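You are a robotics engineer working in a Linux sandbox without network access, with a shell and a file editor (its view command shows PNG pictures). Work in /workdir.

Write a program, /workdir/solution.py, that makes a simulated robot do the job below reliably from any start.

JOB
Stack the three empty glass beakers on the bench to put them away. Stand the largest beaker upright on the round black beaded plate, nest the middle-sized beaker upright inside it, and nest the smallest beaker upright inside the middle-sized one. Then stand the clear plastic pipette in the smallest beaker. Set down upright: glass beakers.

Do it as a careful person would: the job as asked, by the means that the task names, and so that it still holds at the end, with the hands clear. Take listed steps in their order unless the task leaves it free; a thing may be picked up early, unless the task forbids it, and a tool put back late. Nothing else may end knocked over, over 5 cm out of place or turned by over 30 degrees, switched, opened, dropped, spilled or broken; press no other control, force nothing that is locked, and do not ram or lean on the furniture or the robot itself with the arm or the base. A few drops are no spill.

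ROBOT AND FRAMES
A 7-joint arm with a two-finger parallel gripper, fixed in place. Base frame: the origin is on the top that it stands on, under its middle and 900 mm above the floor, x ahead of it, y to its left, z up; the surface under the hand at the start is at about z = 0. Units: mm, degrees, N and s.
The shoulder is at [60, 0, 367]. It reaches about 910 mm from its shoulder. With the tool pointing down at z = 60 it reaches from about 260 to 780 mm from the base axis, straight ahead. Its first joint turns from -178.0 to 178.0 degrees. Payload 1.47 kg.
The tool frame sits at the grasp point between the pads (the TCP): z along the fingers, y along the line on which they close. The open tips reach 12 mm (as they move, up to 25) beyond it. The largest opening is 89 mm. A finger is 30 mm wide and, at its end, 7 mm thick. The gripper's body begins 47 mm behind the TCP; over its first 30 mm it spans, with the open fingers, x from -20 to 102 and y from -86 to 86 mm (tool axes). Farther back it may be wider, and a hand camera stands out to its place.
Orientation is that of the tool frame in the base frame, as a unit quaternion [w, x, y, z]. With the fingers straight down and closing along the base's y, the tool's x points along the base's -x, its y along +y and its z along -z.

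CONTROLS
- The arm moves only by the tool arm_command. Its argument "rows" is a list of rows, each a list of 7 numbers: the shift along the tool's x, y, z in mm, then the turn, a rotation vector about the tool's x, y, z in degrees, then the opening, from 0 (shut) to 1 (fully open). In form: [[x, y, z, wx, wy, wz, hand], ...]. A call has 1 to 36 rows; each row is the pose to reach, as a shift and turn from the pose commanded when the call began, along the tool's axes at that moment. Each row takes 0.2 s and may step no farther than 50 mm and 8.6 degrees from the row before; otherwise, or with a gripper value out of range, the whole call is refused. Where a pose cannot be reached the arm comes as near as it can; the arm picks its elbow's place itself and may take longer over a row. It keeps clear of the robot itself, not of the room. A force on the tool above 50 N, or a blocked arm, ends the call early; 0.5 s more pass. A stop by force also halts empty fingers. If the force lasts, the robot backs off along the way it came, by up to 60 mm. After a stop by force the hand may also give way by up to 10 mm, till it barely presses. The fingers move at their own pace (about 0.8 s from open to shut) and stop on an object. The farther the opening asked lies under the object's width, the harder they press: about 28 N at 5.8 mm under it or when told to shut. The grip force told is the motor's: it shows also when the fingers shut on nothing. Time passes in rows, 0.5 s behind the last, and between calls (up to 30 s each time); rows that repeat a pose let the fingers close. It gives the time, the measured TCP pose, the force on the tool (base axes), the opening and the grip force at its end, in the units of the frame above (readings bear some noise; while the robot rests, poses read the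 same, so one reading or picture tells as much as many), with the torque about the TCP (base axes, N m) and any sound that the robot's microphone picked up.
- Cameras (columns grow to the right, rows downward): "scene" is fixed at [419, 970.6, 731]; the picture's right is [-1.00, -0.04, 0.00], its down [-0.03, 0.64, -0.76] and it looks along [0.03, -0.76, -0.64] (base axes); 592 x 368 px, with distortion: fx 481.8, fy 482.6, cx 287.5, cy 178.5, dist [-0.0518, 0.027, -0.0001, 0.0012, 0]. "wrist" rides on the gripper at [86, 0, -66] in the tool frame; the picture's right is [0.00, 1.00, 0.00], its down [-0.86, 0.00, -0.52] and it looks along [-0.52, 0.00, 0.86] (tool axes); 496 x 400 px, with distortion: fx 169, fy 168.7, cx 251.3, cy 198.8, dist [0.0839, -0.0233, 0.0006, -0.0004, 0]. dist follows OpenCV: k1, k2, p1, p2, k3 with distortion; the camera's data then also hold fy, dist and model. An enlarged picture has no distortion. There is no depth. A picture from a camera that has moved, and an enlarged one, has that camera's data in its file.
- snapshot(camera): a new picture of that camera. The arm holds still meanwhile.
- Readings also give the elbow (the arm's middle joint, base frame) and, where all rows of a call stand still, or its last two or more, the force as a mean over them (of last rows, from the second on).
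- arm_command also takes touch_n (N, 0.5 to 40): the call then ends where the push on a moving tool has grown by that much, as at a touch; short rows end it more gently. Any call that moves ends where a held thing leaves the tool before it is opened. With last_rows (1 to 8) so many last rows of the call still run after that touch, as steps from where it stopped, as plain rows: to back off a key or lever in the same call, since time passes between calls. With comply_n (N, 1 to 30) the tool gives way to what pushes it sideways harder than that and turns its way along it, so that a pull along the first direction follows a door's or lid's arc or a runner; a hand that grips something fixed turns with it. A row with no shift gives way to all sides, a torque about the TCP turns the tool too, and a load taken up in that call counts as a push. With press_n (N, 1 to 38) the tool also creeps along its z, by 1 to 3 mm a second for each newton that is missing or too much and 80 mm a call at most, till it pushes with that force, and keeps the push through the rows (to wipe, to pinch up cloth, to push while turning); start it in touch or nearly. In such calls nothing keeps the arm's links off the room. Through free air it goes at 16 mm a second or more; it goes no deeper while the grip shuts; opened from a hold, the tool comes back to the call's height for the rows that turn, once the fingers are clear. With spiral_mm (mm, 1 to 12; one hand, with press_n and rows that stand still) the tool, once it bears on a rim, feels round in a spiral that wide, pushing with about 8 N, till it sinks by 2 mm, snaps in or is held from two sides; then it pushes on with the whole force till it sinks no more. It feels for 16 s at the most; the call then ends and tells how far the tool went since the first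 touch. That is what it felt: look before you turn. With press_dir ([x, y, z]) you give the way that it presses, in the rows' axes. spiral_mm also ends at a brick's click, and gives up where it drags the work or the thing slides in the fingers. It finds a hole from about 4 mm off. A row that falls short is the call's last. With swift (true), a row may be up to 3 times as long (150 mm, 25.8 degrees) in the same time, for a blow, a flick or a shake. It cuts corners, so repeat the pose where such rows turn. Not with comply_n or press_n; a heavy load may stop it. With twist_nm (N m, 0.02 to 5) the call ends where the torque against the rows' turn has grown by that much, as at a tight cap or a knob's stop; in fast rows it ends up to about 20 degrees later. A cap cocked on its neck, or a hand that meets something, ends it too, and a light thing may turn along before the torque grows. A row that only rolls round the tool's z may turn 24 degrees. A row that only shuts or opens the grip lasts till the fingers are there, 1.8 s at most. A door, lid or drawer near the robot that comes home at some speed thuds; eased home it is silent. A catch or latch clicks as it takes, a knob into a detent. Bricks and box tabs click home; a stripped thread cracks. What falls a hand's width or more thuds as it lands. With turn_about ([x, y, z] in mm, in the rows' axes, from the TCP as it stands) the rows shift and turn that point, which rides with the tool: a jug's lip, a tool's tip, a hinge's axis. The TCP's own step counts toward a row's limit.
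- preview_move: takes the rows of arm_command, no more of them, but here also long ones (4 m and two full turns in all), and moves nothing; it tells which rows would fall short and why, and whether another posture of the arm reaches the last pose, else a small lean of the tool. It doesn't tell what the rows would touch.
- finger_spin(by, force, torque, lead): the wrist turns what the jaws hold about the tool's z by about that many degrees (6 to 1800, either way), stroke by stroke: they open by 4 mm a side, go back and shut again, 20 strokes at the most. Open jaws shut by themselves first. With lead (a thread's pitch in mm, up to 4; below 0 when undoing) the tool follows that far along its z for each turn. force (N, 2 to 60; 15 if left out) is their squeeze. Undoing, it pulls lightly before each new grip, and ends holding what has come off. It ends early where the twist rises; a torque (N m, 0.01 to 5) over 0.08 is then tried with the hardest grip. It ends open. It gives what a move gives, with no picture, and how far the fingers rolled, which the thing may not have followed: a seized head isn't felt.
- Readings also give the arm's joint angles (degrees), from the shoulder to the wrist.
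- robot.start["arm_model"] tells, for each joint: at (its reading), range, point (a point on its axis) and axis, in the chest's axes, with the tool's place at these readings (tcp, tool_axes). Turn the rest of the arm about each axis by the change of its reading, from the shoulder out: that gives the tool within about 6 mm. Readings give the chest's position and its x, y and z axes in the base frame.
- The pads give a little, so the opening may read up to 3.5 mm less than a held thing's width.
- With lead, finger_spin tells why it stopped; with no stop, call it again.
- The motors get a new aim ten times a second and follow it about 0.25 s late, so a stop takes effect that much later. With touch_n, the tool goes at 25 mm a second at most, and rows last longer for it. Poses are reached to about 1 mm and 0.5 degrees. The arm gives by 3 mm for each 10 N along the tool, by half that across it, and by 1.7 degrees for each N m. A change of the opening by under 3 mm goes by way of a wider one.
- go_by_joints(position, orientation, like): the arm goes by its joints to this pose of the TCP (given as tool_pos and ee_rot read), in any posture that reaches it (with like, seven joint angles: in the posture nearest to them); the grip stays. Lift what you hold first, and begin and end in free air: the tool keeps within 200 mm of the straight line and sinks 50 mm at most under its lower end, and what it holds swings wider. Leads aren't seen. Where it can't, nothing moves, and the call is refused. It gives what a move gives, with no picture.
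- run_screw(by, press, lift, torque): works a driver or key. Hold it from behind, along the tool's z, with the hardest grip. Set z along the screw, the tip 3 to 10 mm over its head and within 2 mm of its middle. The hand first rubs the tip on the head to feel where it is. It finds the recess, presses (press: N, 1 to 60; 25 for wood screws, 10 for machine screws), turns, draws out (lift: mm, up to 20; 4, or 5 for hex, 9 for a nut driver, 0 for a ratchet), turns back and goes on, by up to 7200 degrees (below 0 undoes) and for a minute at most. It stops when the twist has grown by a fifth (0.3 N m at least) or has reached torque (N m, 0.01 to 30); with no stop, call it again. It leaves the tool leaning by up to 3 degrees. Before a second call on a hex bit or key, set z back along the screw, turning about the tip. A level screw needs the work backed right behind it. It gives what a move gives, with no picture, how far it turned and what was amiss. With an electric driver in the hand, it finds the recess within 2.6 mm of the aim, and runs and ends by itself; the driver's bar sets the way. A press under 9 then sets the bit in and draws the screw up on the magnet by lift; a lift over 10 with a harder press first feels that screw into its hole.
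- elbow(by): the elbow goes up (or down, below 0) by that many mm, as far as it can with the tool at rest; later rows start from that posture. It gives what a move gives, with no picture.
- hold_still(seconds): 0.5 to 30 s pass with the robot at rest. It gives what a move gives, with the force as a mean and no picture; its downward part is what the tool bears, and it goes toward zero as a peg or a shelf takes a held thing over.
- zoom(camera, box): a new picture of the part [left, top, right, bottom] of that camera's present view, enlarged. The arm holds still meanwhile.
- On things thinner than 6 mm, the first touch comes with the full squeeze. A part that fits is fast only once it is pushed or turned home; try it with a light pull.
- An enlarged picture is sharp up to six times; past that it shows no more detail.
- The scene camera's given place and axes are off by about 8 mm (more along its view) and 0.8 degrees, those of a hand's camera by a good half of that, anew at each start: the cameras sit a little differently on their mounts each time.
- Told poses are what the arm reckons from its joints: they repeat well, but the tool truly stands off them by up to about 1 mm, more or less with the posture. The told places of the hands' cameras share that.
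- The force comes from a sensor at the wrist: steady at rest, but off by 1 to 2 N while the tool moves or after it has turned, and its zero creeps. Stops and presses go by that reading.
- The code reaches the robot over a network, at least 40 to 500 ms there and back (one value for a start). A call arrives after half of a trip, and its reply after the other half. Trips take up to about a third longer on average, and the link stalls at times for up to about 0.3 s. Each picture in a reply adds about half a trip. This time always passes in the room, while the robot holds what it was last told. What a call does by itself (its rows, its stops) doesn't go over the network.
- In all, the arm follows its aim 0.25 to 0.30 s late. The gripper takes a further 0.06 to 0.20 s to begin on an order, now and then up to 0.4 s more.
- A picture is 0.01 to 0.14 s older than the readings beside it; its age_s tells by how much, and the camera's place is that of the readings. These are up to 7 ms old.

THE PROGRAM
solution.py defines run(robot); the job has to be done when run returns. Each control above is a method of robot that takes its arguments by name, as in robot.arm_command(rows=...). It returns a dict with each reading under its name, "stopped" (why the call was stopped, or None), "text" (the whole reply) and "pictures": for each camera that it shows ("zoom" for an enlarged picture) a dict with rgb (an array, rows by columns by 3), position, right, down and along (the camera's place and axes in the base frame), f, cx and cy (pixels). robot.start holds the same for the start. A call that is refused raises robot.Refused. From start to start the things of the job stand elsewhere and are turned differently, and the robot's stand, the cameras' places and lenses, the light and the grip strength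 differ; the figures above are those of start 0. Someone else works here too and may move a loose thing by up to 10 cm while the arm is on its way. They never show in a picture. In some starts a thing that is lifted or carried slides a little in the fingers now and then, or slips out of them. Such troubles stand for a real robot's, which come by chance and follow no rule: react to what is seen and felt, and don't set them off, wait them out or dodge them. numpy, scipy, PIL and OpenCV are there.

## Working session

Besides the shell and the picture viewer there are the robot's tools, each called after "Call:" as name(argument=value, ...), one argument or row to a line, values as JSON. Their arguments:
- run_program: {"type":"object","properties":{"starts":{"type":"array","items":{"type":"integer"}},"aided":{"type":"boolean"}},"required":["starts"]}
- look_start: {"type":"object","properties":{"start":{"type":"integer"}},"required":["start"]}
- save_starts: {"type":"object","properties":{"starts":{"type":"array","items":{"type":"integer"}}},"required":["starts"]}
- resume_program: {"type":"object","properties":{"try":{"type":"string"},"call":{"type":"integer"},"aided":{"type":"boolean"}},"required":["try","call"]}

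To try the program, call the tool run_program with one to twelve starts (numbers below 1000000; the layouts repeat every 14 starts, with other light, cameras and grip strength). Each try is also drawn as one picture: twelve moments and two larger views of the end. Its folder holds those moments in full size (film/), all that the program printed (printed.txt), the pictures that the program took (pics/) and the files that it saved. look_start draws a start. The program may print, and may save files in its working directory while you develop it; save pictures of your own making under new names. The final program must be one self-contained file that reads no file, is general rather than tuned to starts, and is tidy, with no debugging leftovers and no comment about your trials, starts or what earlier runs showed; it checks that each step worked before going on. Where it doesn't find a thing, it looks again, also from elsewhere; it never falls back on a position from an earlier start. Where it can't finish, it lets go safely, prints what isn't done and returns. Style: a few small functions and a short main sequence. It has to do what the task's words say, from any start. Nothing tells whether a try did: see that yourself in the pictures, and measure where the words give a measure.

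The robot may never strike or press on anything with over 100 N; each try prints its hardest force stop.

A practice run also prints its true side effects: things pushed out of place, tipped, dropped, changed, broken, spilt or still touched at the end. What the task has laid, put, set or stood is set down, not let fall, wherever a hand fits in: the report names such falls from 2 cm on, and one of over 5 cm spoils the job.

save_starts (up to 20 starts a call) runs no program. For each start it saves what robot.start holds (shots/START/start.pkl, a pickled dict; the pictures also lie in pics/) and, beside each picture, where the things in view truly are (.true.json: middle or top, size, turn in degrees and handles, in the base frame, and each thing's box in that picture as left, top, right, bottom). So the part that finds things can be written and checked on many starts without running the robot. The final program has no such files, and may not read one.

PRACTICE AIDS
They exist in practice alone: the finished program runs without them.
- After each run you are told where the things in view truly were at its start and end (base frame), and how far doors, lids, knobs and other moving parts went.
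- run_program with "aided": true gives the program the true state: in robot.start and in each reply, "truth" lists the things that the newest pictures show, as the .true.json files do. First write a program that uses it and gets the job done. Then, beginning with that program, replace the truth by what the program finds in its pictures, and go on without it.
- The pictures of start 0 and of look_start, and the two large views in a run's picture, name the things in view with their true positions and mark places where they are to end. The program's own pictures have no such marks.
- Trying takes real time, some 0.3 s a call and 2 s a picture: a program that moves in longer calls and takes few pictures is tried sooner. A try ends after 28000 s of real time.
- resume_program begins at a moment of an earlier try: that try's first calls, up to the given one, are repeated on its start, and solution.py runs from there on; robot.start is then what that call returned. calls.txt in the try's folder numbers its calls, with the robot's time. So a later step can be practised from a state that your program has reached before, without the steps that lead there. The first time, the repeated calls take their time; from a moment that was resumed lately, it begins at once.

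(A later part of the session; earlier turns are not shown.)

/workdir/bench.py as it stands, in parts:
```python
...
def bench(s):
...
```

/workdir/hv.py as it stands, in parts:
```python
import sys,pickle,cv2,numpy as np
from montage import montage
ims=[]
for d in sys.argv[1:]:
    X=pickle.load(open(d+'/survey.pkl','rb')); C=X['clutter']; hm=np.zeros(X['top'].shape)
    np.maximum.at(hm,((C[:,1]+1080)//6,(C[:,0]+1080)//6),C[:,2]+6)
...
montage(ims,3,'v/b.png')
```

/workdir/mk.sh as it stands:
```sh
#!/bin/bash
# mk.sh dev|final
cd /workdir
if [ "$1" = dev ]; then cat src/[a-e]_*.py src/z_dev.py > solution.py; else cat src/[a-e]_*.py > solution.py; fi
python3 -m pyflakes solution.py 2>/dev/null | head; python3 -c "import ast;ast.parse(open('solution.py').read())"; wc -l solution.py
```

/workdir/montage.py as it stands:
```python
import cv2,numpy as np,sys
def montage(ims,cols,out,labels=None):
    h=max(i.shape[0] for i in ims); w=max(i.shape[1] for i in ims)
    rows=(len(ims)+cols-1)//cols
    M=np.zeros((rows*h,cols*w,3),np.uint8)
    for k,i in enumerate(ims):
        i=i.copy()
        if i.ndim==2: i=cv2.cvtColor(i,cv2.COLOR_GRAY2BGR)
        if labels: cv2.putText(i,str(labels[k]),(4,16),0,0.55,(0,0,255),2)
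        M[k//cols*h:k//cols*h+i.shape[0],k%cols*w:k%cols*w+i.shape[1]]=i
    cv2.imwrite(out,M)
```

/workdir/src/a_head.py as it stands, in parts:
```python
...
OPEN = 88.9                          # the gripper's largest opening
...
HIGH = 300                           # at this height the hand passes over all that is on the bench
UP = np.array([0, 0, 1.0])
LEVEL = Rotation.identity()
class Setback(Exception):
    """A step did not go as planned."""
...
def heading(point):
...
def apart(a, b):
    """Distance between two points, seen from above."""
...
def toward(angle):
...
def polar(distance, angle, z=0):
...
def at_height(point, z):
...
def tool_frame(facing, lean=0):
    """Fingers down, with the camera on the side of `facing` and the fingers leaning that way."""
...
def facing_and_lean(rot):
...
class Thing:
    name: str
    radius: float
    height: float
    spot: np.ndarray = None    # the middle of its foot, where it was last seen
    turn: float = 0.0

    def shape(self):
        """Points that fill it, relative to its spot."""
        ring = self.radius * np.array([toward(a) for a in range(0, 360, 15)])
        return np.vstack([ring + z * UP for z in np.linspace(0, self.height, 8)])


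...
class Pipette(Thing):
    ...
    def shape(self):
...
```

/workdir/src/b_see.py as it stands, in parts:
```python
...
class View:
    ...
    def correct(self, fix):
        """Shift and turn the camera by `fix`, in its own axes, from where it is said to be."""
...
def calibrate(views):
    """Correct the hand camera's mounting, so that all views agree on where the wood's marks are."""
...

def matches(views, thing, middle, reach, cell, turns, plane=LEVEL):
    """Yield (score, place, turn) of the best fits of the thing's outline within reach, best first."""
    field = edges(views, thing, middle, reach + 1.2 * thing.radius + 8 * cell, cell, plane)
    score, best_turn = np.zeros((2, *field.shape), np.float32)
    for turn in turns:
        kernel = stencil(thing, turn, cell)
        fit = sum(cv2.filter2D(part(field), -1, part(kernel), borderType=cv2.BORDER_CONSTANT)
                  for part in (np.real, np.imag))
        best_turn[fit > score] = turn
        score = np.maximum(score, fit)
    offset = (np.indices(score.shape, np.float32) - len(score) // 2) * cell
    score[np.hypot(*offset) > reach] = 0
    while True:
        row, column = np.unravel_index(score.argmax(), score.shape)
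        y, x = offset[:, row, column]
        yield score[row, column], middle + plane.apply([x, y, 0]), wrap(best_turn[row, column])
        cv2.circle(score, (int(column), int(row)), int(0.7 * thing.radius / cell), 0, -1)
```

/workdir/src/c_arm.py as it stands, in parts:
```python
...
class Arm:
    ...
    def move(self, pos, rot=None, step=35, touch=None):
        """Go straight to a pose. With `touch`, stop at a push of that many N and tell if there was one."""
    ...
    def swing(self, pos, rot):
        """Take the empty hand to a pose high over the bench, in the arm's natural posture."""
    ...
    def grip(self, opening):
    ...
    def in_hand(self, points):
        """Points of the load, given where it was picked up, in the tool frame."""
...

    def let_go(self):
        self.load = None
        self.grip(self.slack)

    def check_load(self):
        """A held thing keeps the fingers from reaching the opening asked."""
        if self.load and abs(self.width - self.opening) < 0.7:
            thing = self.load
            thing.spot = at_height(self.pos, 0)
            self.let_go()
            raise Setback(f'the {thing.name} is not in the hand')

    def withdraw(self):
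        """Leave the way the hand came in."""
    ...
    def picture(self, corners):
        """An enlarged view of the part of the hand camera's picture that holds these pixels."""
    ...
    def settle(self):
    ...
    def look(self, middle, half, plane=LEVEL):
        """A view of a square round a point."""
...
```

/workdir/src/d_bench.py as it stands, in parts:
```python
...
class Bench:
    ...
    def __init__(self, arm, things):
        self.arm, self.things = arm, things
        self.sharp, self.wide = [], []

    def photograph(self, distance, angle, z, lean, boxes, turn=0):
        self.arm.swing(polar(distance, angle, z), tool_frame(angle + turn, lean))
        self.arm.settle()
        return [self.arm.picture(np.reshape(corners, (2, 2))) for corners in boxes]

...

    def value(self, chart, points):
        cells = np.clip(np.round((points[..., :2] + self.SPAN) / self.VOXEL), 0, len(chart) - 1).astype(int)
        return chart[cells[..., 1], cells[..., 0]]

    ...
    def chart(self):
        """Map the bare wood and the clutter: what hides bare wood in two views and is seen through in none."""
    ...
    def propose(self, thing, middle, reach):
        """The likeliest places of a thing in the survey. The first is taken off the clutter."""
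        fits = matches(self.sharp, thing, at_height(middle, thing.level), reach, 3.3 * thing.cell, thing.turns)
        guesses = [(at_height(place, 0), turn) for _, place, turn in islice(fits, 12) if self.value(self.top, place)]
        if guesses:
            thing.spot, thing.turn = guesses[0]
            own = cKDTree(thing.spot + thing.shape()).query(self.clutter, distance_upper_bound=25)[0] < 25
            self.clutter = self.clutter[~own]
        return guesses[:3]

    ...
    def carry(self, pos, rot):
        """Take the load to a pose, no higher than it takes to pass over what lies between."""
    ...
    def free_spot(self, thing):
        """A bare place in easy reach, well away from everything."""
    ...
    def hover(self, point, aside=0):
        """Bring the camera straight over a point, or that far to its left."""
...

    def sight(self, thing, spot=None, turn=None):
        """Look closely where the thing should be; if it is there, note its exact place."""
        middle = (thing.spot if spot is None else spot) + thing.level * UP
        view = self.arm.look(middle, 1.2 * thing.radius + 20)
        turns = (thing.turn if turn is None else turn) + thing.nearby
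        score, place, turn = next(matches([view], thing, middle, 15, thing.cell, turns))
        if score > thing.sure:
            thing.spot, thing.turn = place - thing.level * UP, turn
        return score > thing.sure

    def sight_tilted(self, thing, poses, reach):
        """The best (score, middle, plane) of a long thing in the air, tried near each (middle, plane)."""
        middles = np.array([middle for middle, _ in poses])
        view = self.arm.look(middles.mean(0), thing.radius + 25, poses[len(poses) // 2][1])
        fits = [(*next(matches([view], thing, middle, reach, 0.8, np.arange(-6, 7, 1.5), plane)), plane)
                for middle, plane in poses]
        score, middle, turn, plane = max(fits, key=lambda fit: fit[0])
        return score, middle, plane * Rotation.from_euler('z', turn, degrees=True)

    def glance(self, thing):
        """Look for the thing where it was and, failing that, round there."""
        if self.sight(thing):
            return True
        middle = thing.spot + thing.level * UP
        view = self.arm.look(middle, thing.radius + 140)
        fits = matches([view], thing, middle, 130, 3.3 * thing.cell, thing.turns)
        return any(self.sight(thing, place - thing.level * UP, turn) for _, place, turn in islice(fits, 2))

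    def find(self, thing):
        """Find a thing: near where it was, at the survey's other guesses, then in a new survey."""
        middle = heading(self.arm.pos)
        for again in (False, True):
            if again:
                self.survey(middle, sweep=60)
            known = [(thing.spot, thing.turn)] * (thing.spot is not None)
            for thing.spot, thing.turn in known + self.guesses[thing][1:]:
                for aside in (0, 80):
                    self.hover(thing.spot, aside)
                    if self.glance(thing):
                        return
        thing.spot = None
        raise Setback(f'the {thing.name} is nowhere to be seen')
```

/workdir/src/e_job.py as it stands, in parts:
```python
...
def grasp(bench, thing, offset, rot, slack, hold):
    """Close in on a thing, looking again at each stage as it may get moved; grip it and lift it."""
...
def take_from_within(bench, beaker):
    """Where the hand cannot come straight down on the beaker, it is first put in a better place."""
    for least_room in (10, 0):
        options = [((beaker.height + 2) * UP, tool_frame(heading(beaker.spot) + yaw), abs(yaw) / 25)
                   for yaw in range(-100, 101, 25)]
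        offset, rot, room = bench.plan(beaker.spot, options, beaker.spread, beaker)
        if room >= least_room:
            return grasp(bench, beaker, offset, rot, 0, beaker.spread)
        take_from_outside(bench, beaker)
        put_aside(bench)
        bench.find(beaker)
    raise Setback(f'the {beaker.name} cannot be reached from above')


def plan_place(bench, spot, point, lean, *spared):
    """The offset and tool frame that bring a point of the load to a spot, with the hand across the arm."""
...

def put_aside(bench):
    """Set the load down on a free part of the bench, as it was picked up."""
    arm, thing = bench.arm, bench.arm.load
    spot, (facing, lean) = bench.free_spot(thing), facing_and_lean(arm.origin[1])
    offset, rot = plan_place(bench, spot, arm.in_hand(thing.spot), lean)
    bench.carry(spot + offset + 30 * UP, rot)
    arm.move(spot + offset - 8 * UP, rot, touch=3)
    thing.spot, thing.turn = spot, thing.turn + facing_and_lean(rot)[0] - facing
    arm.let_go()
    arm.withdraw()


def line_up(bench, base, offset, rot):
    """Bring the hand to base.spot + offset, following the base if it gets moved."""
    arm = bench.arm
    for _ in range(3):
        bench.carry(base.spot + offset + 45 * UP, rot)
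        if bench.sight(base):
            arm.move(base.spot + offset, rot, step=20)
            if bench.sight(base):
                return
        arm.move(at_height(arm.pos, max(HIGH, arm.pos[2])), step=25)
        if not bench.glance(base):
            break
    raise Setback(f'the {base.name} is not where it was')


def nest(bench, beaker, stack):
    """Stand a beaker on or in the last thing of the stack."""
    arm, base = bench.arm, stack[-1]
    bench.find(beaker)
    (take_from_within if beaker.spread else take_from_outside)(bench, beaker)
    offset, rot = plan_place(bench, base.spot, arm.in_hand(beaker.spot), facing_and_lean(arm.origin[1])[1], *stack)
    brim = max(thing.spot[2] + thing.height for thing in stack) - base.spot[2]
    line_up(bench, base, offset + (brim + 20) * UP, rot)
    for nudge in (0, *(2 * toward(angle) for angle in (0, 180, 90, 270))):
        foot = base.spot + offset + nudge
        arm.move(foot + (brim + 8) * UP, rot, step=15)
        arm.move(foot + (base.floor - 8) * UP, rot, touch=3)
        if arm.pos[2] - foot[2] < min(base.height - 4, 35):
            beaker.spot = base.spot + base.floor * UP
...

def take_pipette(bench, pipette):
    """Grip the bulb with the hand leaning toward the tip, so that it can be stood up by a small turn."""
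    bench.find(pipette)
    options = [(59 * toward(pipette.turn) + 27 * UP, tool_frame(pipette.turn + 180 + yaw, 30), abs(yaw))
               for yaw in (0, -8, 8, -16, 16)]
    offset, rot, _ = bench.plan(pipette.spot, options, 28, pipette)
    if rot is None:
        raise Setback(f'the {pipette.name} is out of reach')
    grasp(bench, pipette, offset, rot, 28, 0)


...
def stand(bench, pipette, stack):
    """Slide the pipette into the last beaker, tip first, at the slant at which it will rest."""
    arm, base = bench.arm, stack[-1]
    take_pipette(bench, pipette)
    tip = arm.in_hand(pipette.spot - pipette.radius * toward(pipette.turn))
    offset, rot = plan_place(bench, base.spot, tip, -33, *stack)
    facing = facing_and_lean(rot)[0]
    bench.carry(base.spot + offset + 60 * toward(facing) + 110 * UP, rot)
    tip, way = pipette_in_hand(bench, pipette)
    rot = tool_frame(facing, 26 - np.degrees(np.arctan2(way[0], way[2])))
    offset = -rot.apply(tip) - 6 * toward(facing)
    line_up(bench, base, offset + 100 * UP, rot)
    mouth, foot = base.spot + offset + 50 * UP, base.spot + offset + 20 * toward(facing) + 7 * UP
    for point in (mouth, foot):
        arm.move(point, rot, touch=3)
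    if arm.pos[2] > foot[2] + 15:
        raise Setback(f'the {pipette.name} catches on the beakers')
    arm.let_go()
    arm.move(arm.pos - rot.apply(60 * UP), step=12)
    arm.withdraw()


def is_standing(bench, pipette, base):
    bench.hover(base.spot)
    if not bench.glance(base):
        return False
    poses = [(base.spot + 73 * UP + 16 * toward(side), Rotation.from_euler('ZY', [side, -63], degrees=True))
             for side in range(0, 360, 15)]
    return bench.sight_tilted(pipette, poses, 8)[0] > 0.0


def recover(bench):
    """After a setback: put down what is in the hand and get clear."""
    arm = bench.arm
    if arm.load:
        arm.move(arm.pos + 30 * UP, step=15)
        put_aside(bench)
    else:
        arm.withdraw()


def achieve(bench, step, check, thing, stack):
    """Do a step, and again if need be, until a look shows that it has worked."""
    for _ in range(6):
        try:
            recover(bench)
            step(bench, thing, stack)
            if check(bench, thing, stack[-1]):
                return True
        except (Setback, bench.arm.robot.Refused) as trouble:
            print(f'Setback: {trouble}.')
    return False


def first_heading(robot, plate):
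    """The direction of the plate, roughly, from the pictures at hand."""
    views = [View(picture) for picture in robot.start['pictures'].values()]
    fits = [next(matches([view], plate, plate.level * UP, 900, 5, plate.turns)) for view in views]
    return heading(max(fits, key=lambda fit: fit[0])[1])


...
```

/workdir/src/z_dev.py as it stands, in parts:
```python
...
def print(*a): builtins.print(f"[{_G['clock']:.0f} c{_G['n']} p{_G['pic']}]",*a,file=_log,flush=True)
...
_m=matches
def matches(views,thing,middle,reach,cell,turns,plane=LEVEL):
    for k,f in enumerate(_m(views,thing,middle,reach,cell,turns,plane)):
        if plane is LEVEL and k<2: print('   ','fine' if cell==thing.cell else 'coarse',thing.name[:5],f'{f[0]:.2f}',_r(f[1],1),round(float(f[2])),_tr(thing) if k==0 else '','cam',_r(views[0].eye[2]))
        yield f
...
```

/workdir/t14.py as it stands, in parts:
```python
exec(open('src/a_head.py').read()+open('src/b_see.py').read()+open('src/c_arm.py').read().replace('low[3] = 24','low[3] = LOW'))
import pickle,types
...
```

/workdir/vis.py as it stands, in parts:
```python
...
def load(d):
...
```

```bash
cd /workdir && cp -r src src_011 && python3 - <<'EOF'
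import re
def sub(f,a,b):
    s=open(f).read(); assert s.count(a)==1,(f,a,s.count(a)); open(f,'w').write(s.replace(a,b))
B,C,D,E,Z=[f'src/{n}.py' for n in ('b_see','c_arm','d_bench','e_job','z_dev')]
sub(B,'''def matches(views, thing, middle, reach, cell, turns, plane=LEVEL):
    """Yield (score, place, turn) of the best fits of the thing's outline within reach, best first."""''',
'''def matches(views, thing, middle, reach, cell, turns, plane=LEVEL, trust=0):
    """Yield (score, place, turn) of the fits of the thing's outline within reach, best first.

    A fit right at the middle counts for more, by the share `trust`."""''')
sub(B,'''    score[np.hypot(*offset) > reach] = 0
''','''    distance = np.hypot(*offset)
    score *= (distance <= reach) * (1 + trust * np.exp(-0.5 * (distance / 2.5) ** 2))
''')
sub(C,'''    def let_go(self):
        self.load = None
        self.grip(self.slack)
''','''    def let_go(self, z=0):
        """Release the load, and note that it now stands under the hand at that height."""
        thing, self.load = self.load, None
        thing.spot = at_height(self.pos + self.rot.apply(self.in_hand(thing.spot)), z)
        thing.turn += facing_and_lean(self.rot)[0] - facing_and_lean(self.origin[1])[0]
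        self.grip(self.slack)
''')
sub(C,'''            thing = self.load
            thing.spot = at_height(self.pos, 0)
            self.let_go()
            raise Setback(f'the {thing.name} is not in the hand')
''','''            name = self.load.name
            self.let_go()
            raise Setback(f'the {name} is not in the hand')
''')
s=open(D).read()
a=s.index('    def photograph'); b=s.index('    def value')
s=s[:a]+'''    def photograph(self, distance, angle, z, lean, details=(), turn=0):
        self.arm.swing(polar(distance, angle, z), tool_frame(angle + turn, lean))
        self.arm.settle()
        self.wide.append(self.arm.picture([(70, 10), (430, 300)]))
        self.sharp += [self.arm.picture([(x, y), (x + 190, y + 150)]) for x, y in details]

    def survey(self, middle, sweep=40):
        """Photograph the bench round a heading, map it and take a first guess at each thing."""
        self.sharp, self.wide = [], []
        tiles = [(x, y) for x in (68, 238) for y in (0, 130)]
        near = middle + np.arange(-sweep, sweep + 1, 40)
        self.arm.grip(OPEN)
        for angle in near:
            self.photograph(380, angle, 500, 15)
        self.chart()
        far = [a for a in middle + np.arange(sweep - 4, -sweep, -24) if self.value(self.top, polar(620, a))]
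        for angle in far:
            self.photograph(640, angle, 480, 30)
        for angle in far[::-1]:
            self.photograph(640, angle, 320, 20, tiles)
        for angle in near[::-1]:
            self.photograph(400, angle, 320, 0, tiles)
        for turn in (-90, 0, 90):
            self.photograph(450, middle, 260, 0, [(150, 60)], turn)
        self.arm.fix = calibrate(self.sharp)
        for view in self.wide:
            view.correct(self.arm.fix)
        self.chart()
        self.guesses = {thing: self.propose(thing, polar(450, middle), 15 * sweep) for thing in self.things}

'''+s[b:]
s=s.replace('''        self.arm, self.things = arm, things
        self.sharp, self.wide = [], []
''','''        self.arm, self.things = arm, things
''')
a=s.index('    def sight(self'); b=s.index('    def sight_tilted')
s=s[:a]+'''    def sight(self, thing, guess=None):
        """Look closely where the thing is known to be, or at a guess; if it is there, note its exact place."""
        spot, turn = guess or (thing.spot, thing.turn)
        middle, trust = spot + thing.level * UP, 0.5 * (thing.seen and not guess)
        view = self.arm.look(middle, 1.2 * thing.radius + 20)
        score, place, turn = next(matches([view], thing, middle, 15, thing.cell, turn + thing.nearby, trust=trust))
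        if score > thing.sure:
            thing.spot, thing.turn, thing.seen = place - thing.level * UP, turn, True
        return score > thing.sure

'''+s[b:]
a=s.index('    def glance(self')
s=s[:a]+'''    def glance(self, thing):
        """Look for the thing where it was and, failing that, round there."""
        if self.sight(thing):
            return True
        middle = thing.spot + thing.level * UP
        view = self.arm.look(middle, thing.radius + 140)
        fits = matches([view], thing, middle, 130, 3.3 * thing.cell, thing.turns)
        return any(self.sight(thing, (place - thing.level * UP, turn)) for _, place, turn in islice(fits, 2))

    def places(self, thing):
        """Where to look for a thing: where it was, at the survey's guesses, then at those of a new survey."""
        middle = heading(self.arm.pos)
        if thing.seen:
            yield thing.spot, thing.turn
        thing.seen = False
        yield from self.guesses[thing]
        self.survey(middle, sweep=60)
        yield from self.guesses[thing]

    def find(self, thing):
        for thing.spot, thing.turn in self.places(thing):
            for aside in (0, 80):
                self.hover(thing.spot, aside)
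                if self.glance(thing):
                    return
        raise Setback(f'the {thing.name} is nowhere to be seen')

'''
s=s.replace('''        if guesses:
            thing.spot, thing.turn = guesses[0]
            own = cKDTree(thing.spot + thing.shape()).query(self.clutter, distance_upper_bound=25)[0] < 25
            self.clutter = self.clutter[~own]
''','''        if guesses and not thing.seen:
            thing.spot, thing.turn = guesses[0]
        if thing.spot is not None:
            own = cKDTree(thing.spot + thing.shape()).query(self.clutter, distance_upper_bound=25)[0] < 25
            self.clutter = self.clutter[~own]
''')
open(D,'w').write(s)
sub('src/a_head.py','''    turn: float = 0.0

''','''    turn: float = 0.0
    seen: bool = False         # whether a close look has confirmed it

''')
s=open(E).read()
s=s.replace('''            return grasp(bench, beaker, offset, rot, 0, beaker.spread)
''','''            grasp(bench, beaker, offset, rot, 0, beaker.spread)
            beaker.spot = at_height(bench.arm.origin[0], beaker.spot[2])  # the fingers have centred it
            return
''')
a=s.index('def put_aside'); b=s.index('def take_pipette')
s=s[:a]+'''def put_aside(bench):
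    """Set the load down on a free part of the bench, as it was picked up."""
    arm, spot = bench.arm, bench.free_spot(bench.arm.load)
    offset, rot = plan_place(bench, spot, arm.in_hand(arm.load.spot), facing_and_lean(arm.origin[1])[1])
    bench.carry(spot + offset + 30 * UP, rot)
    arm.move(spot + offset - 8 * UP, rot, touch=3)
    arm.let_go()
    arm.withdraw()


def follow(stack, look):
    """Look at the outermost thing of the stack; if that has been moved, so has all of it."""
    guide = stack[:2][-1]
    before, seen = guide.spot, look(guide)
    if apart(guide.spot, before) > 2:
        for thing in set(stack) - {guide}:
            thing.spot = thing.spot + guide.spot - before
    return seen


def line_up(bench, stack, offset, rot):
    """Bring the hand to an offset from the last thing of the stack, even if that gets moved."""
    arm, base = bench.arm, stack[-1]
    for _ in range(3):
        bench.carry(base.spot + offset + 45 * UP, rot)
        if follow(stack, bench.sight):
            arm.move(base.spot + offset, rot, step=20)
            if follow(stack, bench.sight):
                return
        arm.move(at_height(arm.pos, max(HIGH, arm.pos[2])), step=25)
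        if not follow(stack, bench.glance):
            break
    raise Setback(f'the {base.name} is not where it was')


def nest(bench, beaker, stack):
    """Stand a beaker on or in the last thing of the stack."""
    arm, base = bench.arm, stack[-1]
    (take_from_within if beaker.spread else take_from_outside)(bench, beaker)
    offset, rot = plan_place(bench, base.spot, arm.in_hand(beaker.spot), facing_and_lean(arm.origin[1])[1], *stack)
    brim = max(thing.spot[2] + thing.height for thing in stack) - base.spot[2]
    line_up(bench, stack, offset + (brim + 20) * UP, rot)
    for nudge in (0, *(2 * toward(angle) for angle in (0, 180, 90, 270))):
        foot = base.spot + offset + nudge
        arm.move(foot + (brim + 8) * UP, rot, step=15)
        arm.move(foot + (base.floor - 8) * UP, rot, touch=3)
        if arm.pos[2] - foot[2] < min(base.height - 4, 35):
            arm.let_go(base.spot[2] + base.floor)
            return arm.withdraw()
    raise Setback(f'the {beaker.name} catches on the {base.name}')


def is_nested(bench, beaker, stack):
    bench.find(beaker)
    return apart(beaker.spot, stack[-1].spot) < stack[-1].radius - beaker.radius + 3


'''+s[b:]
s=s.replace('''    bench.find(pipette)
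    options''','''    options''')
s=s.replace('''    bench.carry(base.spot + offset + 60 * toward(facing) + 110 * UP, rot)
''','''    line_up(bench, stack, offset + 60 * toward(facing) + 110 * UP, rot)
''')
s=s.replace('''    line_up(bench, base, offset + 100 * UP, rot)
''','''    arm.move(base.spot + offset + 100 * UP, rot, step=20)
''')
s=s.replace('''    arm.let_go()
    arm.move(arm.pos - rot.apply(60 * UP), step=12)''','''    arm.let_go(base.spot[2] + base.floor)
    arm.move(arm.pos - rot.apply(60 * UP), step=12)''')
a=s.index('def is_standing'); b=s.index('def recover')
s=s[:a]+'''def is_standing(bench, pipette, stack):
    """Look for the pipette in the last beaker, from either side; if it is not there, find where it lies."""
    base = stack[-1]
    if apart(pipette.spot, base.spot) < 70:
        poses = [(base.spot + 73 * UP + 16 * toward(side), Rotation.from_euler('ZY', [side, -63], degrees=True))
                 for side in range(0, 360, 15)]
        scores = []
        for aside in (130, 0, -130):
            bench.hover(base.spot, aside)
            scores.append(bench.sight_tilted(pipette, poses, 8)[0])
        return True
    bench.find(pipette)
    return False


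'''+s[b:]
a=s.index('def achieve'); b=s.index('def first_heading')
s=s[:a]+'''def achieve(bench, step, check, thing, stack):
    """Do a step, and again if need be, until a look shows that it has worked."""
    for attempts_left in range(6, -1, -1):
        try:
            recover(bench)
            if check(bench, thing, stack):
                return True
            if attempts_left:
                step(bench, thing, stack)
        except (Setback, bench.arm.robot.Refused) as trouble:
            print(f'Setback: {trouble}.')
    return False


'''+s[b:]
s=s.replace('''            arm.let_go(base.spot[2] + base.floor)
            return arm.withdraw()
''','''            return arm.let_go(base.spot[2] + base.floor)
''').replace('''    arm.move(arm.pos - rot.apply(60 * UP), step=12)
    arm.withdraw()
''','''    arm.move(arm.pos - rot.apply(60 * UP), step=12)
''')
open(E,'w').write(s)
sub(Z,'''def matches(views,thing,middle,reach,cell,turns,plane=LEVEL):
    for k,f in enumerate(_m(views,thing,middle,reach,cell,turns,plane)):
        if plane is LEVEL and k<2: print('   ','fine' if cell==thing.cell else 'coarse',''','''def matches(views,thing,middle,reach,cell,turns,plane=LEVEL,trust=0):
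    for k,f in enumerate(_m(views,thing,middle,reach,cell,turns,plane,trust)):
        if plane is LEVEL and k<2: print('   ',('fine+' if trust else 'fine') if cell==thing.cell else 'coarse',''')
EOF
./mk.sh dev; grep -n "def withdraw" -A6 src/c_arm.py
```

```text
873 solution.py
95:    def withdraw(self):
96-        """Leave the way the hand came in."""
97-        for point in way_in(self.pos, self.rot)[-2::-1]:
98-            if point[2] < HIGH + 1:
99-                self.move(point, step=20)
100-
101-    def picture(self, corners):
```

```bash
cd /workdir && cat > ed.py <<'EOF'
A,B,C,D,E,Z=[f'/workdir/src/{n}.py' for n in ('a_head','b_see','c_arm','d_bench','e_job','z_dev')]
def sub(f,a,b):
    s=open(f).read(); assert s.count(a)==1,(f,a,s.count(a)); open(f,'w').write(s.replace(a,b))
def between(f,a,b,new):
    s=open(f).read(); i=s.index(a); j=s.index(b,i) if b else len(s); open(f,'w').write(s[:i]+new+s[j:])
EOF
python3 - <<'EOF'
from ed import *
sub(C,'''    def let_go(self, z=0):
        """Release the load, and note that it now stands under the hand at that height."""''','''    def let_go(self):
        """Release the load, and note where it is now."""''')
sub(C,'self.in_hand(thing.spot)), z)','self.in_hand(thing.spot)), 0)')
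sub(E,'return arm.let_go(base.spot[2] + base.floor)','return arm.let_go()')
sub(E,'    arm.let_go(base.spot[2] + base.floor)','    arm.let_go()')
between(E,'def is_nested','def take_pipette','''def is_nested(bench, beaker, stack):
    """Find the beaker, and tell if it stands on or in the last thing of the stack."""
    base = stack[-1]
    if beaker.seen and apart(beaker.spot, base.spot) < base.radius:
        beaker.spot[2] = base.spot[2] + base.floor
    bench.find(beaker)
    return apart(beaker.spot, base.spot) < base.radius - beaker.radius + 3


''')
sub(E,'if apart(pipette.spot, base.spot) < 70:','if pipette.seen and apart(pipette.spot, base.spot) < 50:')
EOF
./mk.sh dev
```

```text
877 solution.py
```

Call:
run_program(
  starts=[0,9,10,11],
  aided=true,
)

```text
start 0: the program ran to its end; ended at 423 s after 268 calls; force stops 0; side effects: none; picture: runs/012_start0/film.png
truly, at the start (base frame, mm): large glass beaker middle [646.0, 519.0, 48.0], turned -124.0 degrees; beaded black coaster middle [321.0, 300.0, 11.0], turned -152.0 degrees; glass beaker middle [664.0, 330.0, 37.0], turned 116.0 degrees; small glass beaker middle [407.0, 405.0, 30.0], turned 113.0 degrees; short plastic pipette middle [278.0, 52.0, 5.0], turned 132.0 degrees; magnetic stir bar middle [417.0, 147.0, 4.0], turned -25.0 degrees; scale tare button middle [558.0, 128.0, 19.0], slid to -0.0 (shut 0.0, open 2.0); stirrer speed dial middle [365.0, -23.0, 57.0], turned to 0.0 degrees (shut 0.0, open 270.0); magnetic stirrer middle [438.0, -42.0, 25.0], turned -135.0 degrees
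truly, at the end (base frame, mm): large glass beaker middle [321.0, 301.0, 55.0], turned -161.0 degrees; beaded black coaster middle [321.0, 300.0, 11.0], turned -152.0 degrees; glass beaker middle [320.0, 300.0, 48.0], turned 158.0 degrees; small glass beaker middle [320.0, 300.0, 45.0], turned 158.0 degrees; short plastic pipette middle [306.0, 316.0, 88.0], turned -157.0 degrees; stirrer speed dial middle [365.0, -23.0, 57.0], turned to 0.0 degrees (shut 0.0, open 270.0); magnetic stir bar middle [417.0, 147.0, 4.0], turned -25.0 degrees; scale tare button middle [558.0, 128.0, 19.0], slid to -0.0 (shut 0.0, open 2.0); magnetic stirrer middle [438.0, -42.0, 25.0], turned -135.0 degrees; dropper cap middle [375.0, -219.0, 85.0], turned -135.0 degrees; unlabelled perfume bottle middle [290.0, -148.0, 36.0], turned -140.0 degrees; scale middle [658.0, 106.0, 9.0], turned -135.0 degrees; perfume bottle cap middle [170.0, -141.0, 73.0], turned -130.0 degrees; dropper bottle middle [375.0, -219.0, 64.0], turned -135.0 degrees; unlabelled perfume bottle middle [170.0, -141.0, 36.0], turned -130.0 degrees
truly, parts that move: scale tare button slides from 0 (shut) to 2 (open) mm: -0 at the start, -0 to -0 on the way, -0 at the end; stirrer speed dial turns from 0 (shut) to 270 (open) degrees: 0 at the start, 0 to 0 on the way, 0 at the end; alcohol pump slides from 0 (shut) to 13 (open) mm: -0 at the start, -0 to -0 on the way, -0 at the end; atomiser button slides from 0 (shut) to 5 (open) mm: -0 at the start, -0 to -0 on the way, -0 at the end

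start 9: the program ran to its end; ended at 490 s after 283 calls; force stops 0; side effects: none; picture: runs/012_start9/film.png
truly, at the start (base frame, mm): large glass beaker middle [513.0, -631.0, 48.0], turned 178.0 degrees; beaded black coaster middle [231.0, -242.0, 11.0], turned -96.0 degrees; glass beaker middle [156.0, -728.0, 37.0], turned -153.0 degrees; small glass beaker middle [298.0, -504.0, 30.0], turned 179.0 degrees; magnetic stir bar middle [112.0, -381.0, 4.0], turned -115.0 degrees
truly, at the end (base frame, mm): large glass beaker middle [232.0, -243.0, 55.0], turned -141.0 degrees; beaded black coaster middle [231.0, -242.0, 11.0], turned -96.0 degrees; glass beaker middle [233.0, -242.0, 48.0], turned 142.0 degrees; small glass beaker middle [233.0, -242.0, 45.0], turned 143.0 degrees; stirrer speed dial middle [-58.0, -330.0, 57.0], turned to 0.0 degrees (shut 0.0, open 270.0); magnetic stir bar middle [112.0, -381.0, 4.0], turned -115.0 degrees; magnetic stirrer middle [-78.0, -403.0, 25.0], turned 135.0 degrees; scale tare button middle [93.0, -523.0, 19.0], slid to -0.0 (shut 0.0, open 2.0); dropper cap middle [-254.0, -339.0, 85.0], turned 135.0 degrees; scale middle [71.0, -622.0, 9.0], turned 135.0 degrees; unlabelled perfume bottle middle [-184.0, -255.0, 36.0], turned 130.0 degrees; dropper bottle middle [-254.0, -339.0, 64.0], turned 135.0 degrees; perfume bottle cap middle [-177.0, -134.0, 73.0], turned 140.0 degrees; magnetic stirrer cord middle [-165.0, -608.0, 15.0]; dropper cap middle [-315.0, -279.0, 85.0], turned 142.0 degrees; unlabelled perfume bottle middle [-177.0, -134.0, 36.0], turned 140.0 degrees
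truly, parts that move: alcohol pump slides from 0 (shut) to 13 (open) mm: -0 at the start, -0 to -0 on the way, -0 at the end; scale tare button slides from 0 (shut) to 2 (open) mm: -0 at the start, -0 to -0 on the way, -0 at the end; stirrer speed dial turns from 0 (shut) to 270 (open) degrees: 0 at the start, 0 to 0 on the way, 0 at the end

start 10: the program ran to its end; ended at 313 s after 184 calls; force stops 0; side effects: spilled 27 ml or g; alcohol pump was pressed out of turn; something was spilt; picture: runs/012_start10/film.png
truly, at the start (base frame, mm): large glass beaker middle [798.0, -263.0, 48.0], turned 16.0 degrees; beaded black coaster middle [357.0, 50.0, 11.0], turned 177.0 degrees; glass beaker middle [504.0, -213.0, 37.0], turned 173.0 degrees; small glass beaker middle [499.0, 92.0, 30.0], turned 88.0 degrees; short plastic pipette middle [183.0, -160.0, 5.0], turned 87.0 degrees; stirrer speed dial middle [192.0, -274.0, 57.0], turned to 0.0 degrees (shut 0.0, open 270.0); magnetic stirrer middle [230.0, -340.0, 25.0], turned 180.0 degrees; dropper cap middle [60.0, -420.0, 85.0], turned 180.0 degrees; scale tare button middle [435.0, -304.0, 19.0], slid to -0.0 (shut 0.0, open 2.0); magnetic stirrer plug middle [350.0, -638.0, 110.0], turned 180.0 degrees; magnetic stir bar middle [348.0, -191.0, 4.0], turned -70.0 degrees; scale middle [490.0, -390.0, 9.0], turned 180.0 degrees; magnetic stirrer cord middle [313.0, -547.0, 15.0]; dropper bottle middle [60.0, -420.0, 64.0], turned 180.0 degrees; dropper cap middle [-25.0, -420.0, 85.0], turned -173.0 degrees; unlabelled perfume bottle middle [50.0, -310.0, 36.0], turned 175.0 degrees
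truly, at the end (base frame, mm): large glass beaker middle [818.0, -312.0, 48.0], turned 16.0 degrees; beaded black coaster middle [357.0, 50.0, 11.0], turned 177.0 degrees; glass beaker middle [504.0, -213.0, 37.0], turned 173.0 degrees; small glass beaker middle [499.0, 92.0, 30.0], turned 88.0 degrees; short plastic pipette middle [183.0, -160.0, 5.0], turned 87.0 degrees; alcohol pump middle [718.0, -381.0, 199.0], slid to -0.0 (shut 0.0, open 13.0); alcohol dispenser middle [725.0, -403.0, 84.0], turned -164.0 degrees; plastic measuring cylinder middle [890.0, -440.0, 100.0], turned 0.0 degrees; stirring rod middle [750.0, -165.0, 3.0], turned 0.0 degrees; scale middle [490.0, -390.0, 9.0], turned 180.0 degrees; scale tare button middle [435.0, -304.0, 19.0], slid to -0.0 (shut 0.0, open 2.0)
truly, parts that move: stirrer speed dial turns from 0 (shut) to 270 (open) degrees: 0 at the start, 0 to 0 on the way, 0 at the end; scale tare button slides from 0 (shut) to 2 (open) mm: -0 at the start, -0 to -0 on the way, -0 at the end; alcohol pump slides from 0 (shut) to 13 (open) mm: -0 at the start, -0 to 9.5 on the way, -0 at the end

start 11: the program ran to its end; ended at 528 s after 284 calls; force stops 0; side effects: none; picture: runs/012_start11/film.png
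truly, at the start (base frame, mm): large glass beaker middle [773.0, -14.0, 48.0], turned 160.0 degrees; beaded black coaster middle [432.0, -75.0, 11.0], turned 83.0 degrees; glass beaker middle [818.0, -273.0, 37.0], turned -43.0 degrees; small glass beaker middle [574.0, 60.0, 30.0], turned -16.0 degrees; short plastic pipette middle [183.0, -160.0, 5.0], turned 87.0 degrees; stirrer speed dial middle [192.0, -274.0, 57.0], turned to 0.0 degrees (shut 0.0, open 270.0); scale tare button middle [435.0, -304.0, 19.0], slid to -0.0 (shut 0.0, open 2.0); magnetic stirrer middle [230.0, -340.0, 25.0], turned 180.0 degrees; magnetic stir bar middle [348.0, -191.0, 4.0], turned -70.0 degrees; dropper cap middle [60.0, -420.0, 85.0], turned 180.0 degrees; scale middle [490.0, -390.0, 9.0], turned 180.0 degrees; magnetic stirrer plug middle [350.0, -638.0, 110.0], turned 180.0 degrees; alcohol pump middle [730.0, -388.0, 199.0], slid to -0.0 (shut 0.0, open 13.0)
truly, at the end (base frame, mm): large glass beaker middle [433.0, -75.0, 55.0], turned 110.0 degrees; beaded black coaster middle [432.0, -75.0, 11.0], turned 83.0 degrees; glass beaker middle [433.0, -75.0, 48.0], turned -143.0 degrees; small glass beaker middle [433.0, -75.0, 45.0], turned -80.0 degrees; short plastic pipette middle [436.0, -54.0, 88.0], turned 128.0 degrees; scale tare button middle [435.0, -304.0, 19.0], slid to -0.0 (shut 0.0, open 2.0); scale middle [490.0, -390.0, 9.0], turned 180.0 degrees; magnetic stir bar middle [348.0, -191.0, 4.0], turned -70.0 degrees; stirrer speed dial middle [192.0, -274.0, 57.0], turned to 0.0 degrees (shut 0.0, open 270.0); magnetic stirrer middle [230.0, -340.0, 25.0], turned 180.0 degrees; alcohol pump middle [730.0, -388.0, 199.0], slid to -0.0 (shut 0.0,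 open 13.0); magnetic stirrer plug middle [350.0, -638.0, 110.0], turned 180.0 degrees; magnetic stirrer cord middle [313.0, -547.0, 15.0]; dropper cap middle [60.0, -420.0, 85.0], turned 180.0 degrees; alcohol dispenser middle [730.0, -410.0, 84.0], turned 180.0 degrees; dropper bottle middle [60.0, -420.0, 64.0], turned 180.0 degrees
truly, parts that move: stirrer speed dial turns from 0 (shut) to 270 (open) degrees: 0 at the start, 0 to 0 on the way, 0 at the end; scale tare button slides from 0 (shut) to 2 (open) mm: -0 at the start, -0 to -0 on the way, -0 at the end; alcohol pump slides from 0 (shut) to 13 (open) mm: -0 at the start, -0 to -0 on the way, -0 at the end; atomiser button slides from 0 (shut) to 5 (open) mm: -0 at the start, -0 to -0 on the way, -0 at the end
```

```bash
cd /workdir; grep -v coarse runs/012_start10/log.txt | cut -c1-200 | head -70
```

```text
[0 c0 p2] first_heading 7 0s
[71 c65 p38] calibrate [-0.6, -2.4, -8.0, -0.1, 0.4, -0.1] 19s
[71 c65 p38] survey 15075 143s
[107 c69 p39]     fine plate 0.84 [356.8, 49.7, 11.0] 0 truth [357, 50, 11] tilt 0 yaw 177.0 cam 371
[112 c72 p40]     fine large 0.60 [797.4, -263.5, 94.0] 15 truth [798, -263, 48] tilt 0 yaw 16.0 cam 409
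[112 c72 p40] is_nested False 4s
[112 c72 p40] plan yaw -45 lean 55 room 28 r 783 off [0, 0, 77] 1s
[122 c77 p41]     fine+ large 0.78 [797.1, -263.5, 94.0] 15 truth [798, -263, 48] tilt 0 yaw 16.0 cam 288
[129 c80 p42]     fine+ large 0.05 [795.6, -264.1, 94.0] 75 truth [818, -312, 48] tilt 0 yaw 16.0 cam 244
[129 c80 p42] Setback: the large beaker has been moved.
[141 c87 p43]     fine+ large 0.06 [792.0, -249.4, 94.0] 150 truth [818, -312, 48] tilt 0 yaw 16.0 cam 408
[147 c91 p45]     fine large 0.59 [817.6, -312.9, 94.0] 15 truth [818, -312, 48] tilt 0 yaw 16.0 cam 408
[147 c91 p45] is_nested False 10s
[147 c91 p45] plan yaw 0 lean 35 room 0 r 820 off [0, 0, 77] 3s
[156 c96 p46]     fine+ large 0.81 [817.3, -312.6, 94.0] 15 truth [818, -312, 48] tilt 0 yaw 16.0 cam 321
[160 c97 p46]   stop arm_command stopped in row 2: the force on the tool changed by as much as was aske [] [773.8, -292.7, 168.7] [0.3, 1.1, 2.9] w 88.8
[160 c97 p46] Setback: the hand met something on its way to the large beaker.
[168 c104 p47]     fine+ large 0.88 [817.3, -312.9, 94.0] 15 truth [818, -312, 48] tilt 0 yaw 16.0 cam 409
[168 c104 p47] is_nested False 5s
[168 c104 p47] plan yaw 0 lean 35 room 0 r 819 off [0, 0, 77] 2s
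[177 c109 p48]     fine+ large 0.82 [817.6, -312.6, 94.0] 15 truth [818, -312, 48] tilt 0 yaw 16.0 cam 312
[184 c112 p49]     fine+ large 0.87 [817.6, -312.6, 94.0] 15 truth [818, -312, 48] tilt 0 yaw 16.0 cam 251
[190 c115 p50]     fine+ large 0.66 [817.3, -312.3, 94.0] 15 truth [818, -312, 48] tilt 0 yaw 16.0 cam 213
[194 c117 p50]   stop arm_command stopped in row 1: the force on the tool changed by as much as was aske [] [818.4, -312.2, 94.1] [0.9, 0.8, 0.9] w 88.8
[194 c117 p50] Setback: the fingers did not get down to the large beaker.
[203 c124 p51]     fine+ large 0.89 [817.6, -312.6, 94.0] 15 truth [818, -312, 48] tilt 0 yaw 16.0 cam 408
[203 c124 p51] is_nested False 5s
[203 c124 p51] plan yaw 0 lean 35 room 0 r 820 off [0, 0, 77] 2s
[212 c129 p52]     fine+ large 0.82 [817.6, -312.6, 94.0] 15 truth [818, -312, 48] tilt 0 yaw 16.0 cam 312
[219 c132 p53]     fine+ large 0.89 [817.6, -312.3, 94.0] 15 truth [818, -312, 48] tilt 0 yaw 16.0 cam 250
[225 c135 p54]     fine+ large 0.70 [817.3, -312.0, 94.0] 15 truth [818, -312, 48] tilt 0 yaw 16.0 cam 214
[229 c137 p54]   stop arm_command stopped in row 1: the force on the tool changed by as much as was aske [] [817.8, -311.1, 93.1] [1.1, 1.5, 0.2] w 88.4
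[229 c137 p54] Setback: the fingers did not get down to the large beaker.
[238 c144 p55]     fine+ large 0.88 [817.3, -312.6, 94.0] 15 truth [818, -312, 48] tilt 0 yaw 16.0 cam 408
[238 c144 p55] is_nested False 6s
[238 c144 p55] plan yaw 0 lean 35 room 0 r 819 off [0, 0, 77] 2s
[248 c149 p56]     fine+ large 0.84 [817.6, -312.6, 94.0] 15 truth [818, -312, 48] tilt 0 yaw 16.0 cam 312
[255 c152 p57]     fine+ large 0.90 [817.3, -312.6, 94.0] 15 truth [818, -312, 48] tilt 0 yaw 16.0 cam 251
[261 c155 p58]     fine+ large 0.69 [817.3, -312.3, 94.0] 15 truth [818, -312, 48] tilt 0 yaw 16.0 cam 213
[266 c157 p58]   stop arm_command stopped in row 1: the force on the tool changed by as much as was aske [] [818.2, -311.4, 93.1] [0.3, 0.6, 0.5] w 88.8
[266 c157 p58] Setback: the fingers did not get down to the large beaker.
[275 c164 p59]     fine+ large 0.90 [817.3, -312.6, 94.0] 15 truth [818, -312, 48] tilt 0 yaw 16.0 cam 408
[275 c164 p59] is_nested False 5s
[275 c164 p59] plan yaw 0 lean 35 room 0 r 819 off [0, 0, 77] 2s
[285 c169 p60]     fine+ large 0.85 [817.6, -312.9, 94.0] 15 truth [818, -312, 48] tilt 0 yaw 16.0 cam 313
[292 c172 p61]     fine+ large 0.88 [817.3, -312.6, 94.0] 15 truth [818, -312, 48] tilt 0 yaw 16.0 cam 251
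[298 c175 p62]     fine+ large 0.69 [817.3, -312.3, 94.0] 15 truth [818, -312, 48] tilt 0 yaw 16.0 cam 212
[303 c177 p62]   stop arm_command stopped in row 1: the force on the tool changed by as much as was aske [] [818.3, -311.5, 92.8] [0.9, 1.2, 0.3] w 88.4
[303 c177 p62] Setback: the fingers did not get down to the large beaker.
[313 c184 p63]     fine+ large 0.91 [817.3, -312.6, 94.0] 15 truth [818, -312, 48] tilt 0 yaw 16.0 cam 408
[313 c184 p63] is_nested False 5s
[313 c184 p63] Not done: the large beaker, the middle-sized beaker, the small beaker, the pipette
[313 c184 p63] END real 404
```

```bash
cd /workdir && tail -32 runs/012_start9/log.txt | cut -c1-200; python3 hv.py runs/012_start0 runs/012_start9 runs/012_start10
```

```text
[342 c211 p71]     fine+ small 0.70 [297.6, -503.9, 59.0] -180 truth [298, -504, 30] tilt 0 yaw 179.0 cam 202
[347 c214 p72]     fine+ small 0.59 [297.9, -503.9, 59.0] -180 truth [298, -504, 30] tilt 0 yaw 179.0 cam 158
[353 c217 p72] take_hold ([298.1, -503.6, 63.1], 10.4, [-64, 40, -1, 107, 0, 33, 0]) 2s
[355 c219 p72] plan yaw -45 lean 0 room 2 r 298 off [0, 0, 63] 0s
[361 c222 p72] carry ([234, -241, 230], [-58, -26, 4, 159, 2, 48, 43], 10.4) 7s
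[363 c224 p73]     fine+ large 0.56 [232.4, -242.5, 101.0] -135 truth [232, -243, 55] tilt 0 yaw -141.0 cam 301
[367 c227 p74]     fine+ large 0.51 [232.4, -242.2, 101.0] -135 truth [232, -243, 55] tilt 0 yaw -141.0 cam 255
[374 c229 p74]   stop arm_command stopped in row 3: the force on the tool changed by as much as was aske [] [233.2, -242.6, 77.7] [0.0, -0.3, 0.2] w 10.1
[376 c230 p74] let_go ([233.2, -242.5, 77.6], 0.0) 1s
[387 c237 p75]     fine+ small 0.34 [233.4, -244.4, 75.0] -110 truth [233, -242, 45] tilt 0 yaw 143.0 cam 370
[387 c237 p75] is_nested True 6s
[391 c240 p76]     fine pipet 0.84 [18.6, -244.3, 5.0] -47 truth [17, -242, 5] tilt 88 yaw 42.0 cam 370
[391 c240 p76] is_standing False 5s
[391 c240 p76] plan yaw -128 lean 30 room 1 r 248 off [40, -43, 27] 0s
[404 c245 p77]     fine+ pipet 1.20 [18.6, -243.7, 5.0] -46 truth [17, -242, 5] tilt 88 yaw 42.0 cam 258
[410 c248 p78]     fine+ pipet 1.21 [18.6, -243.7, 5.0] -47 truth [17, -242, 5] tilt 88 yaw 42.0 cam 194
[415 c251 p79]     fine+ pipet 1.24 [18.0, -243.7, 5.0] -47 truth [17, -242, 5] tilt 88 yaw 42.0 cam 154
[420 c253 p79]   stop arm_command stopped in row 1: the force on the tool changed by as much as was aske [] [58.2, -287.3, 29.2] [0.6, -0.4, 0.9] w 27.9
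[421 c254 p79] take_hold ([58.1, -287.2, 29.4], 12.0, [-75, 28, -6, 142, -21, 38, 166]) 1s
[425 c256 p79] plan yaw -45 lean -33 room 30 r 300 off [6, 36, 135] 0s
[433 c259 p79] carry ([229, -268, 306], [-59, -5, -10, 126, 15, 88, 26], 12.0) 8s
[434 c261 p80]     fine+ large 0.60 [232.7, -242.2, 101.0] -135 truth [232, -243, 55] tilt 0 yaw -141.0 cam 320
[439 c264 p81]     fine+ large 0.65 [232.7, -242.2, 101.0] -135 truth [232, -243, 55] tilt 0 yaw -141.0 cam 276
[442 c266 p82] sight_tilted (0.3, [226, -276, 196], [87, -60, -5], 'truth [228, -274, 196] tilt 27 yaw 151.0') 12s
[442 c266 p82] pipette_in_hand ([112, -2, 86], [0.88, -0.05, 0.47]) 12s
[459 c270 p82] let_go ([235.7, -218.2, 158.4], 27.9) 1s
[469 c277 p83] sight_tilted (0.58, [241, -227, 92], [80, -63, 9], 'truth [236, -222, 88] tilt 28 yaw 160.0') 10s
[481 c280 p84] sight_tilted (0.66, [236, -225, 95], [82, -63, -6], 'truth [236, -222, 88] tilt 28 yaw 160.0') 6s
[490 c283 p85] sight_tilted (0.09, [247, -244, 83], [28, -62, -12], 'truth(old) [236, -222, 88] tilt 28 yaw 160.0') 6s
[490 c283 p85] is_standing True 34s
[490 c283 p85] The beakers are nested on the plate and the pipette stands in the smallest.
[490 c283 p85] END real 581
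```

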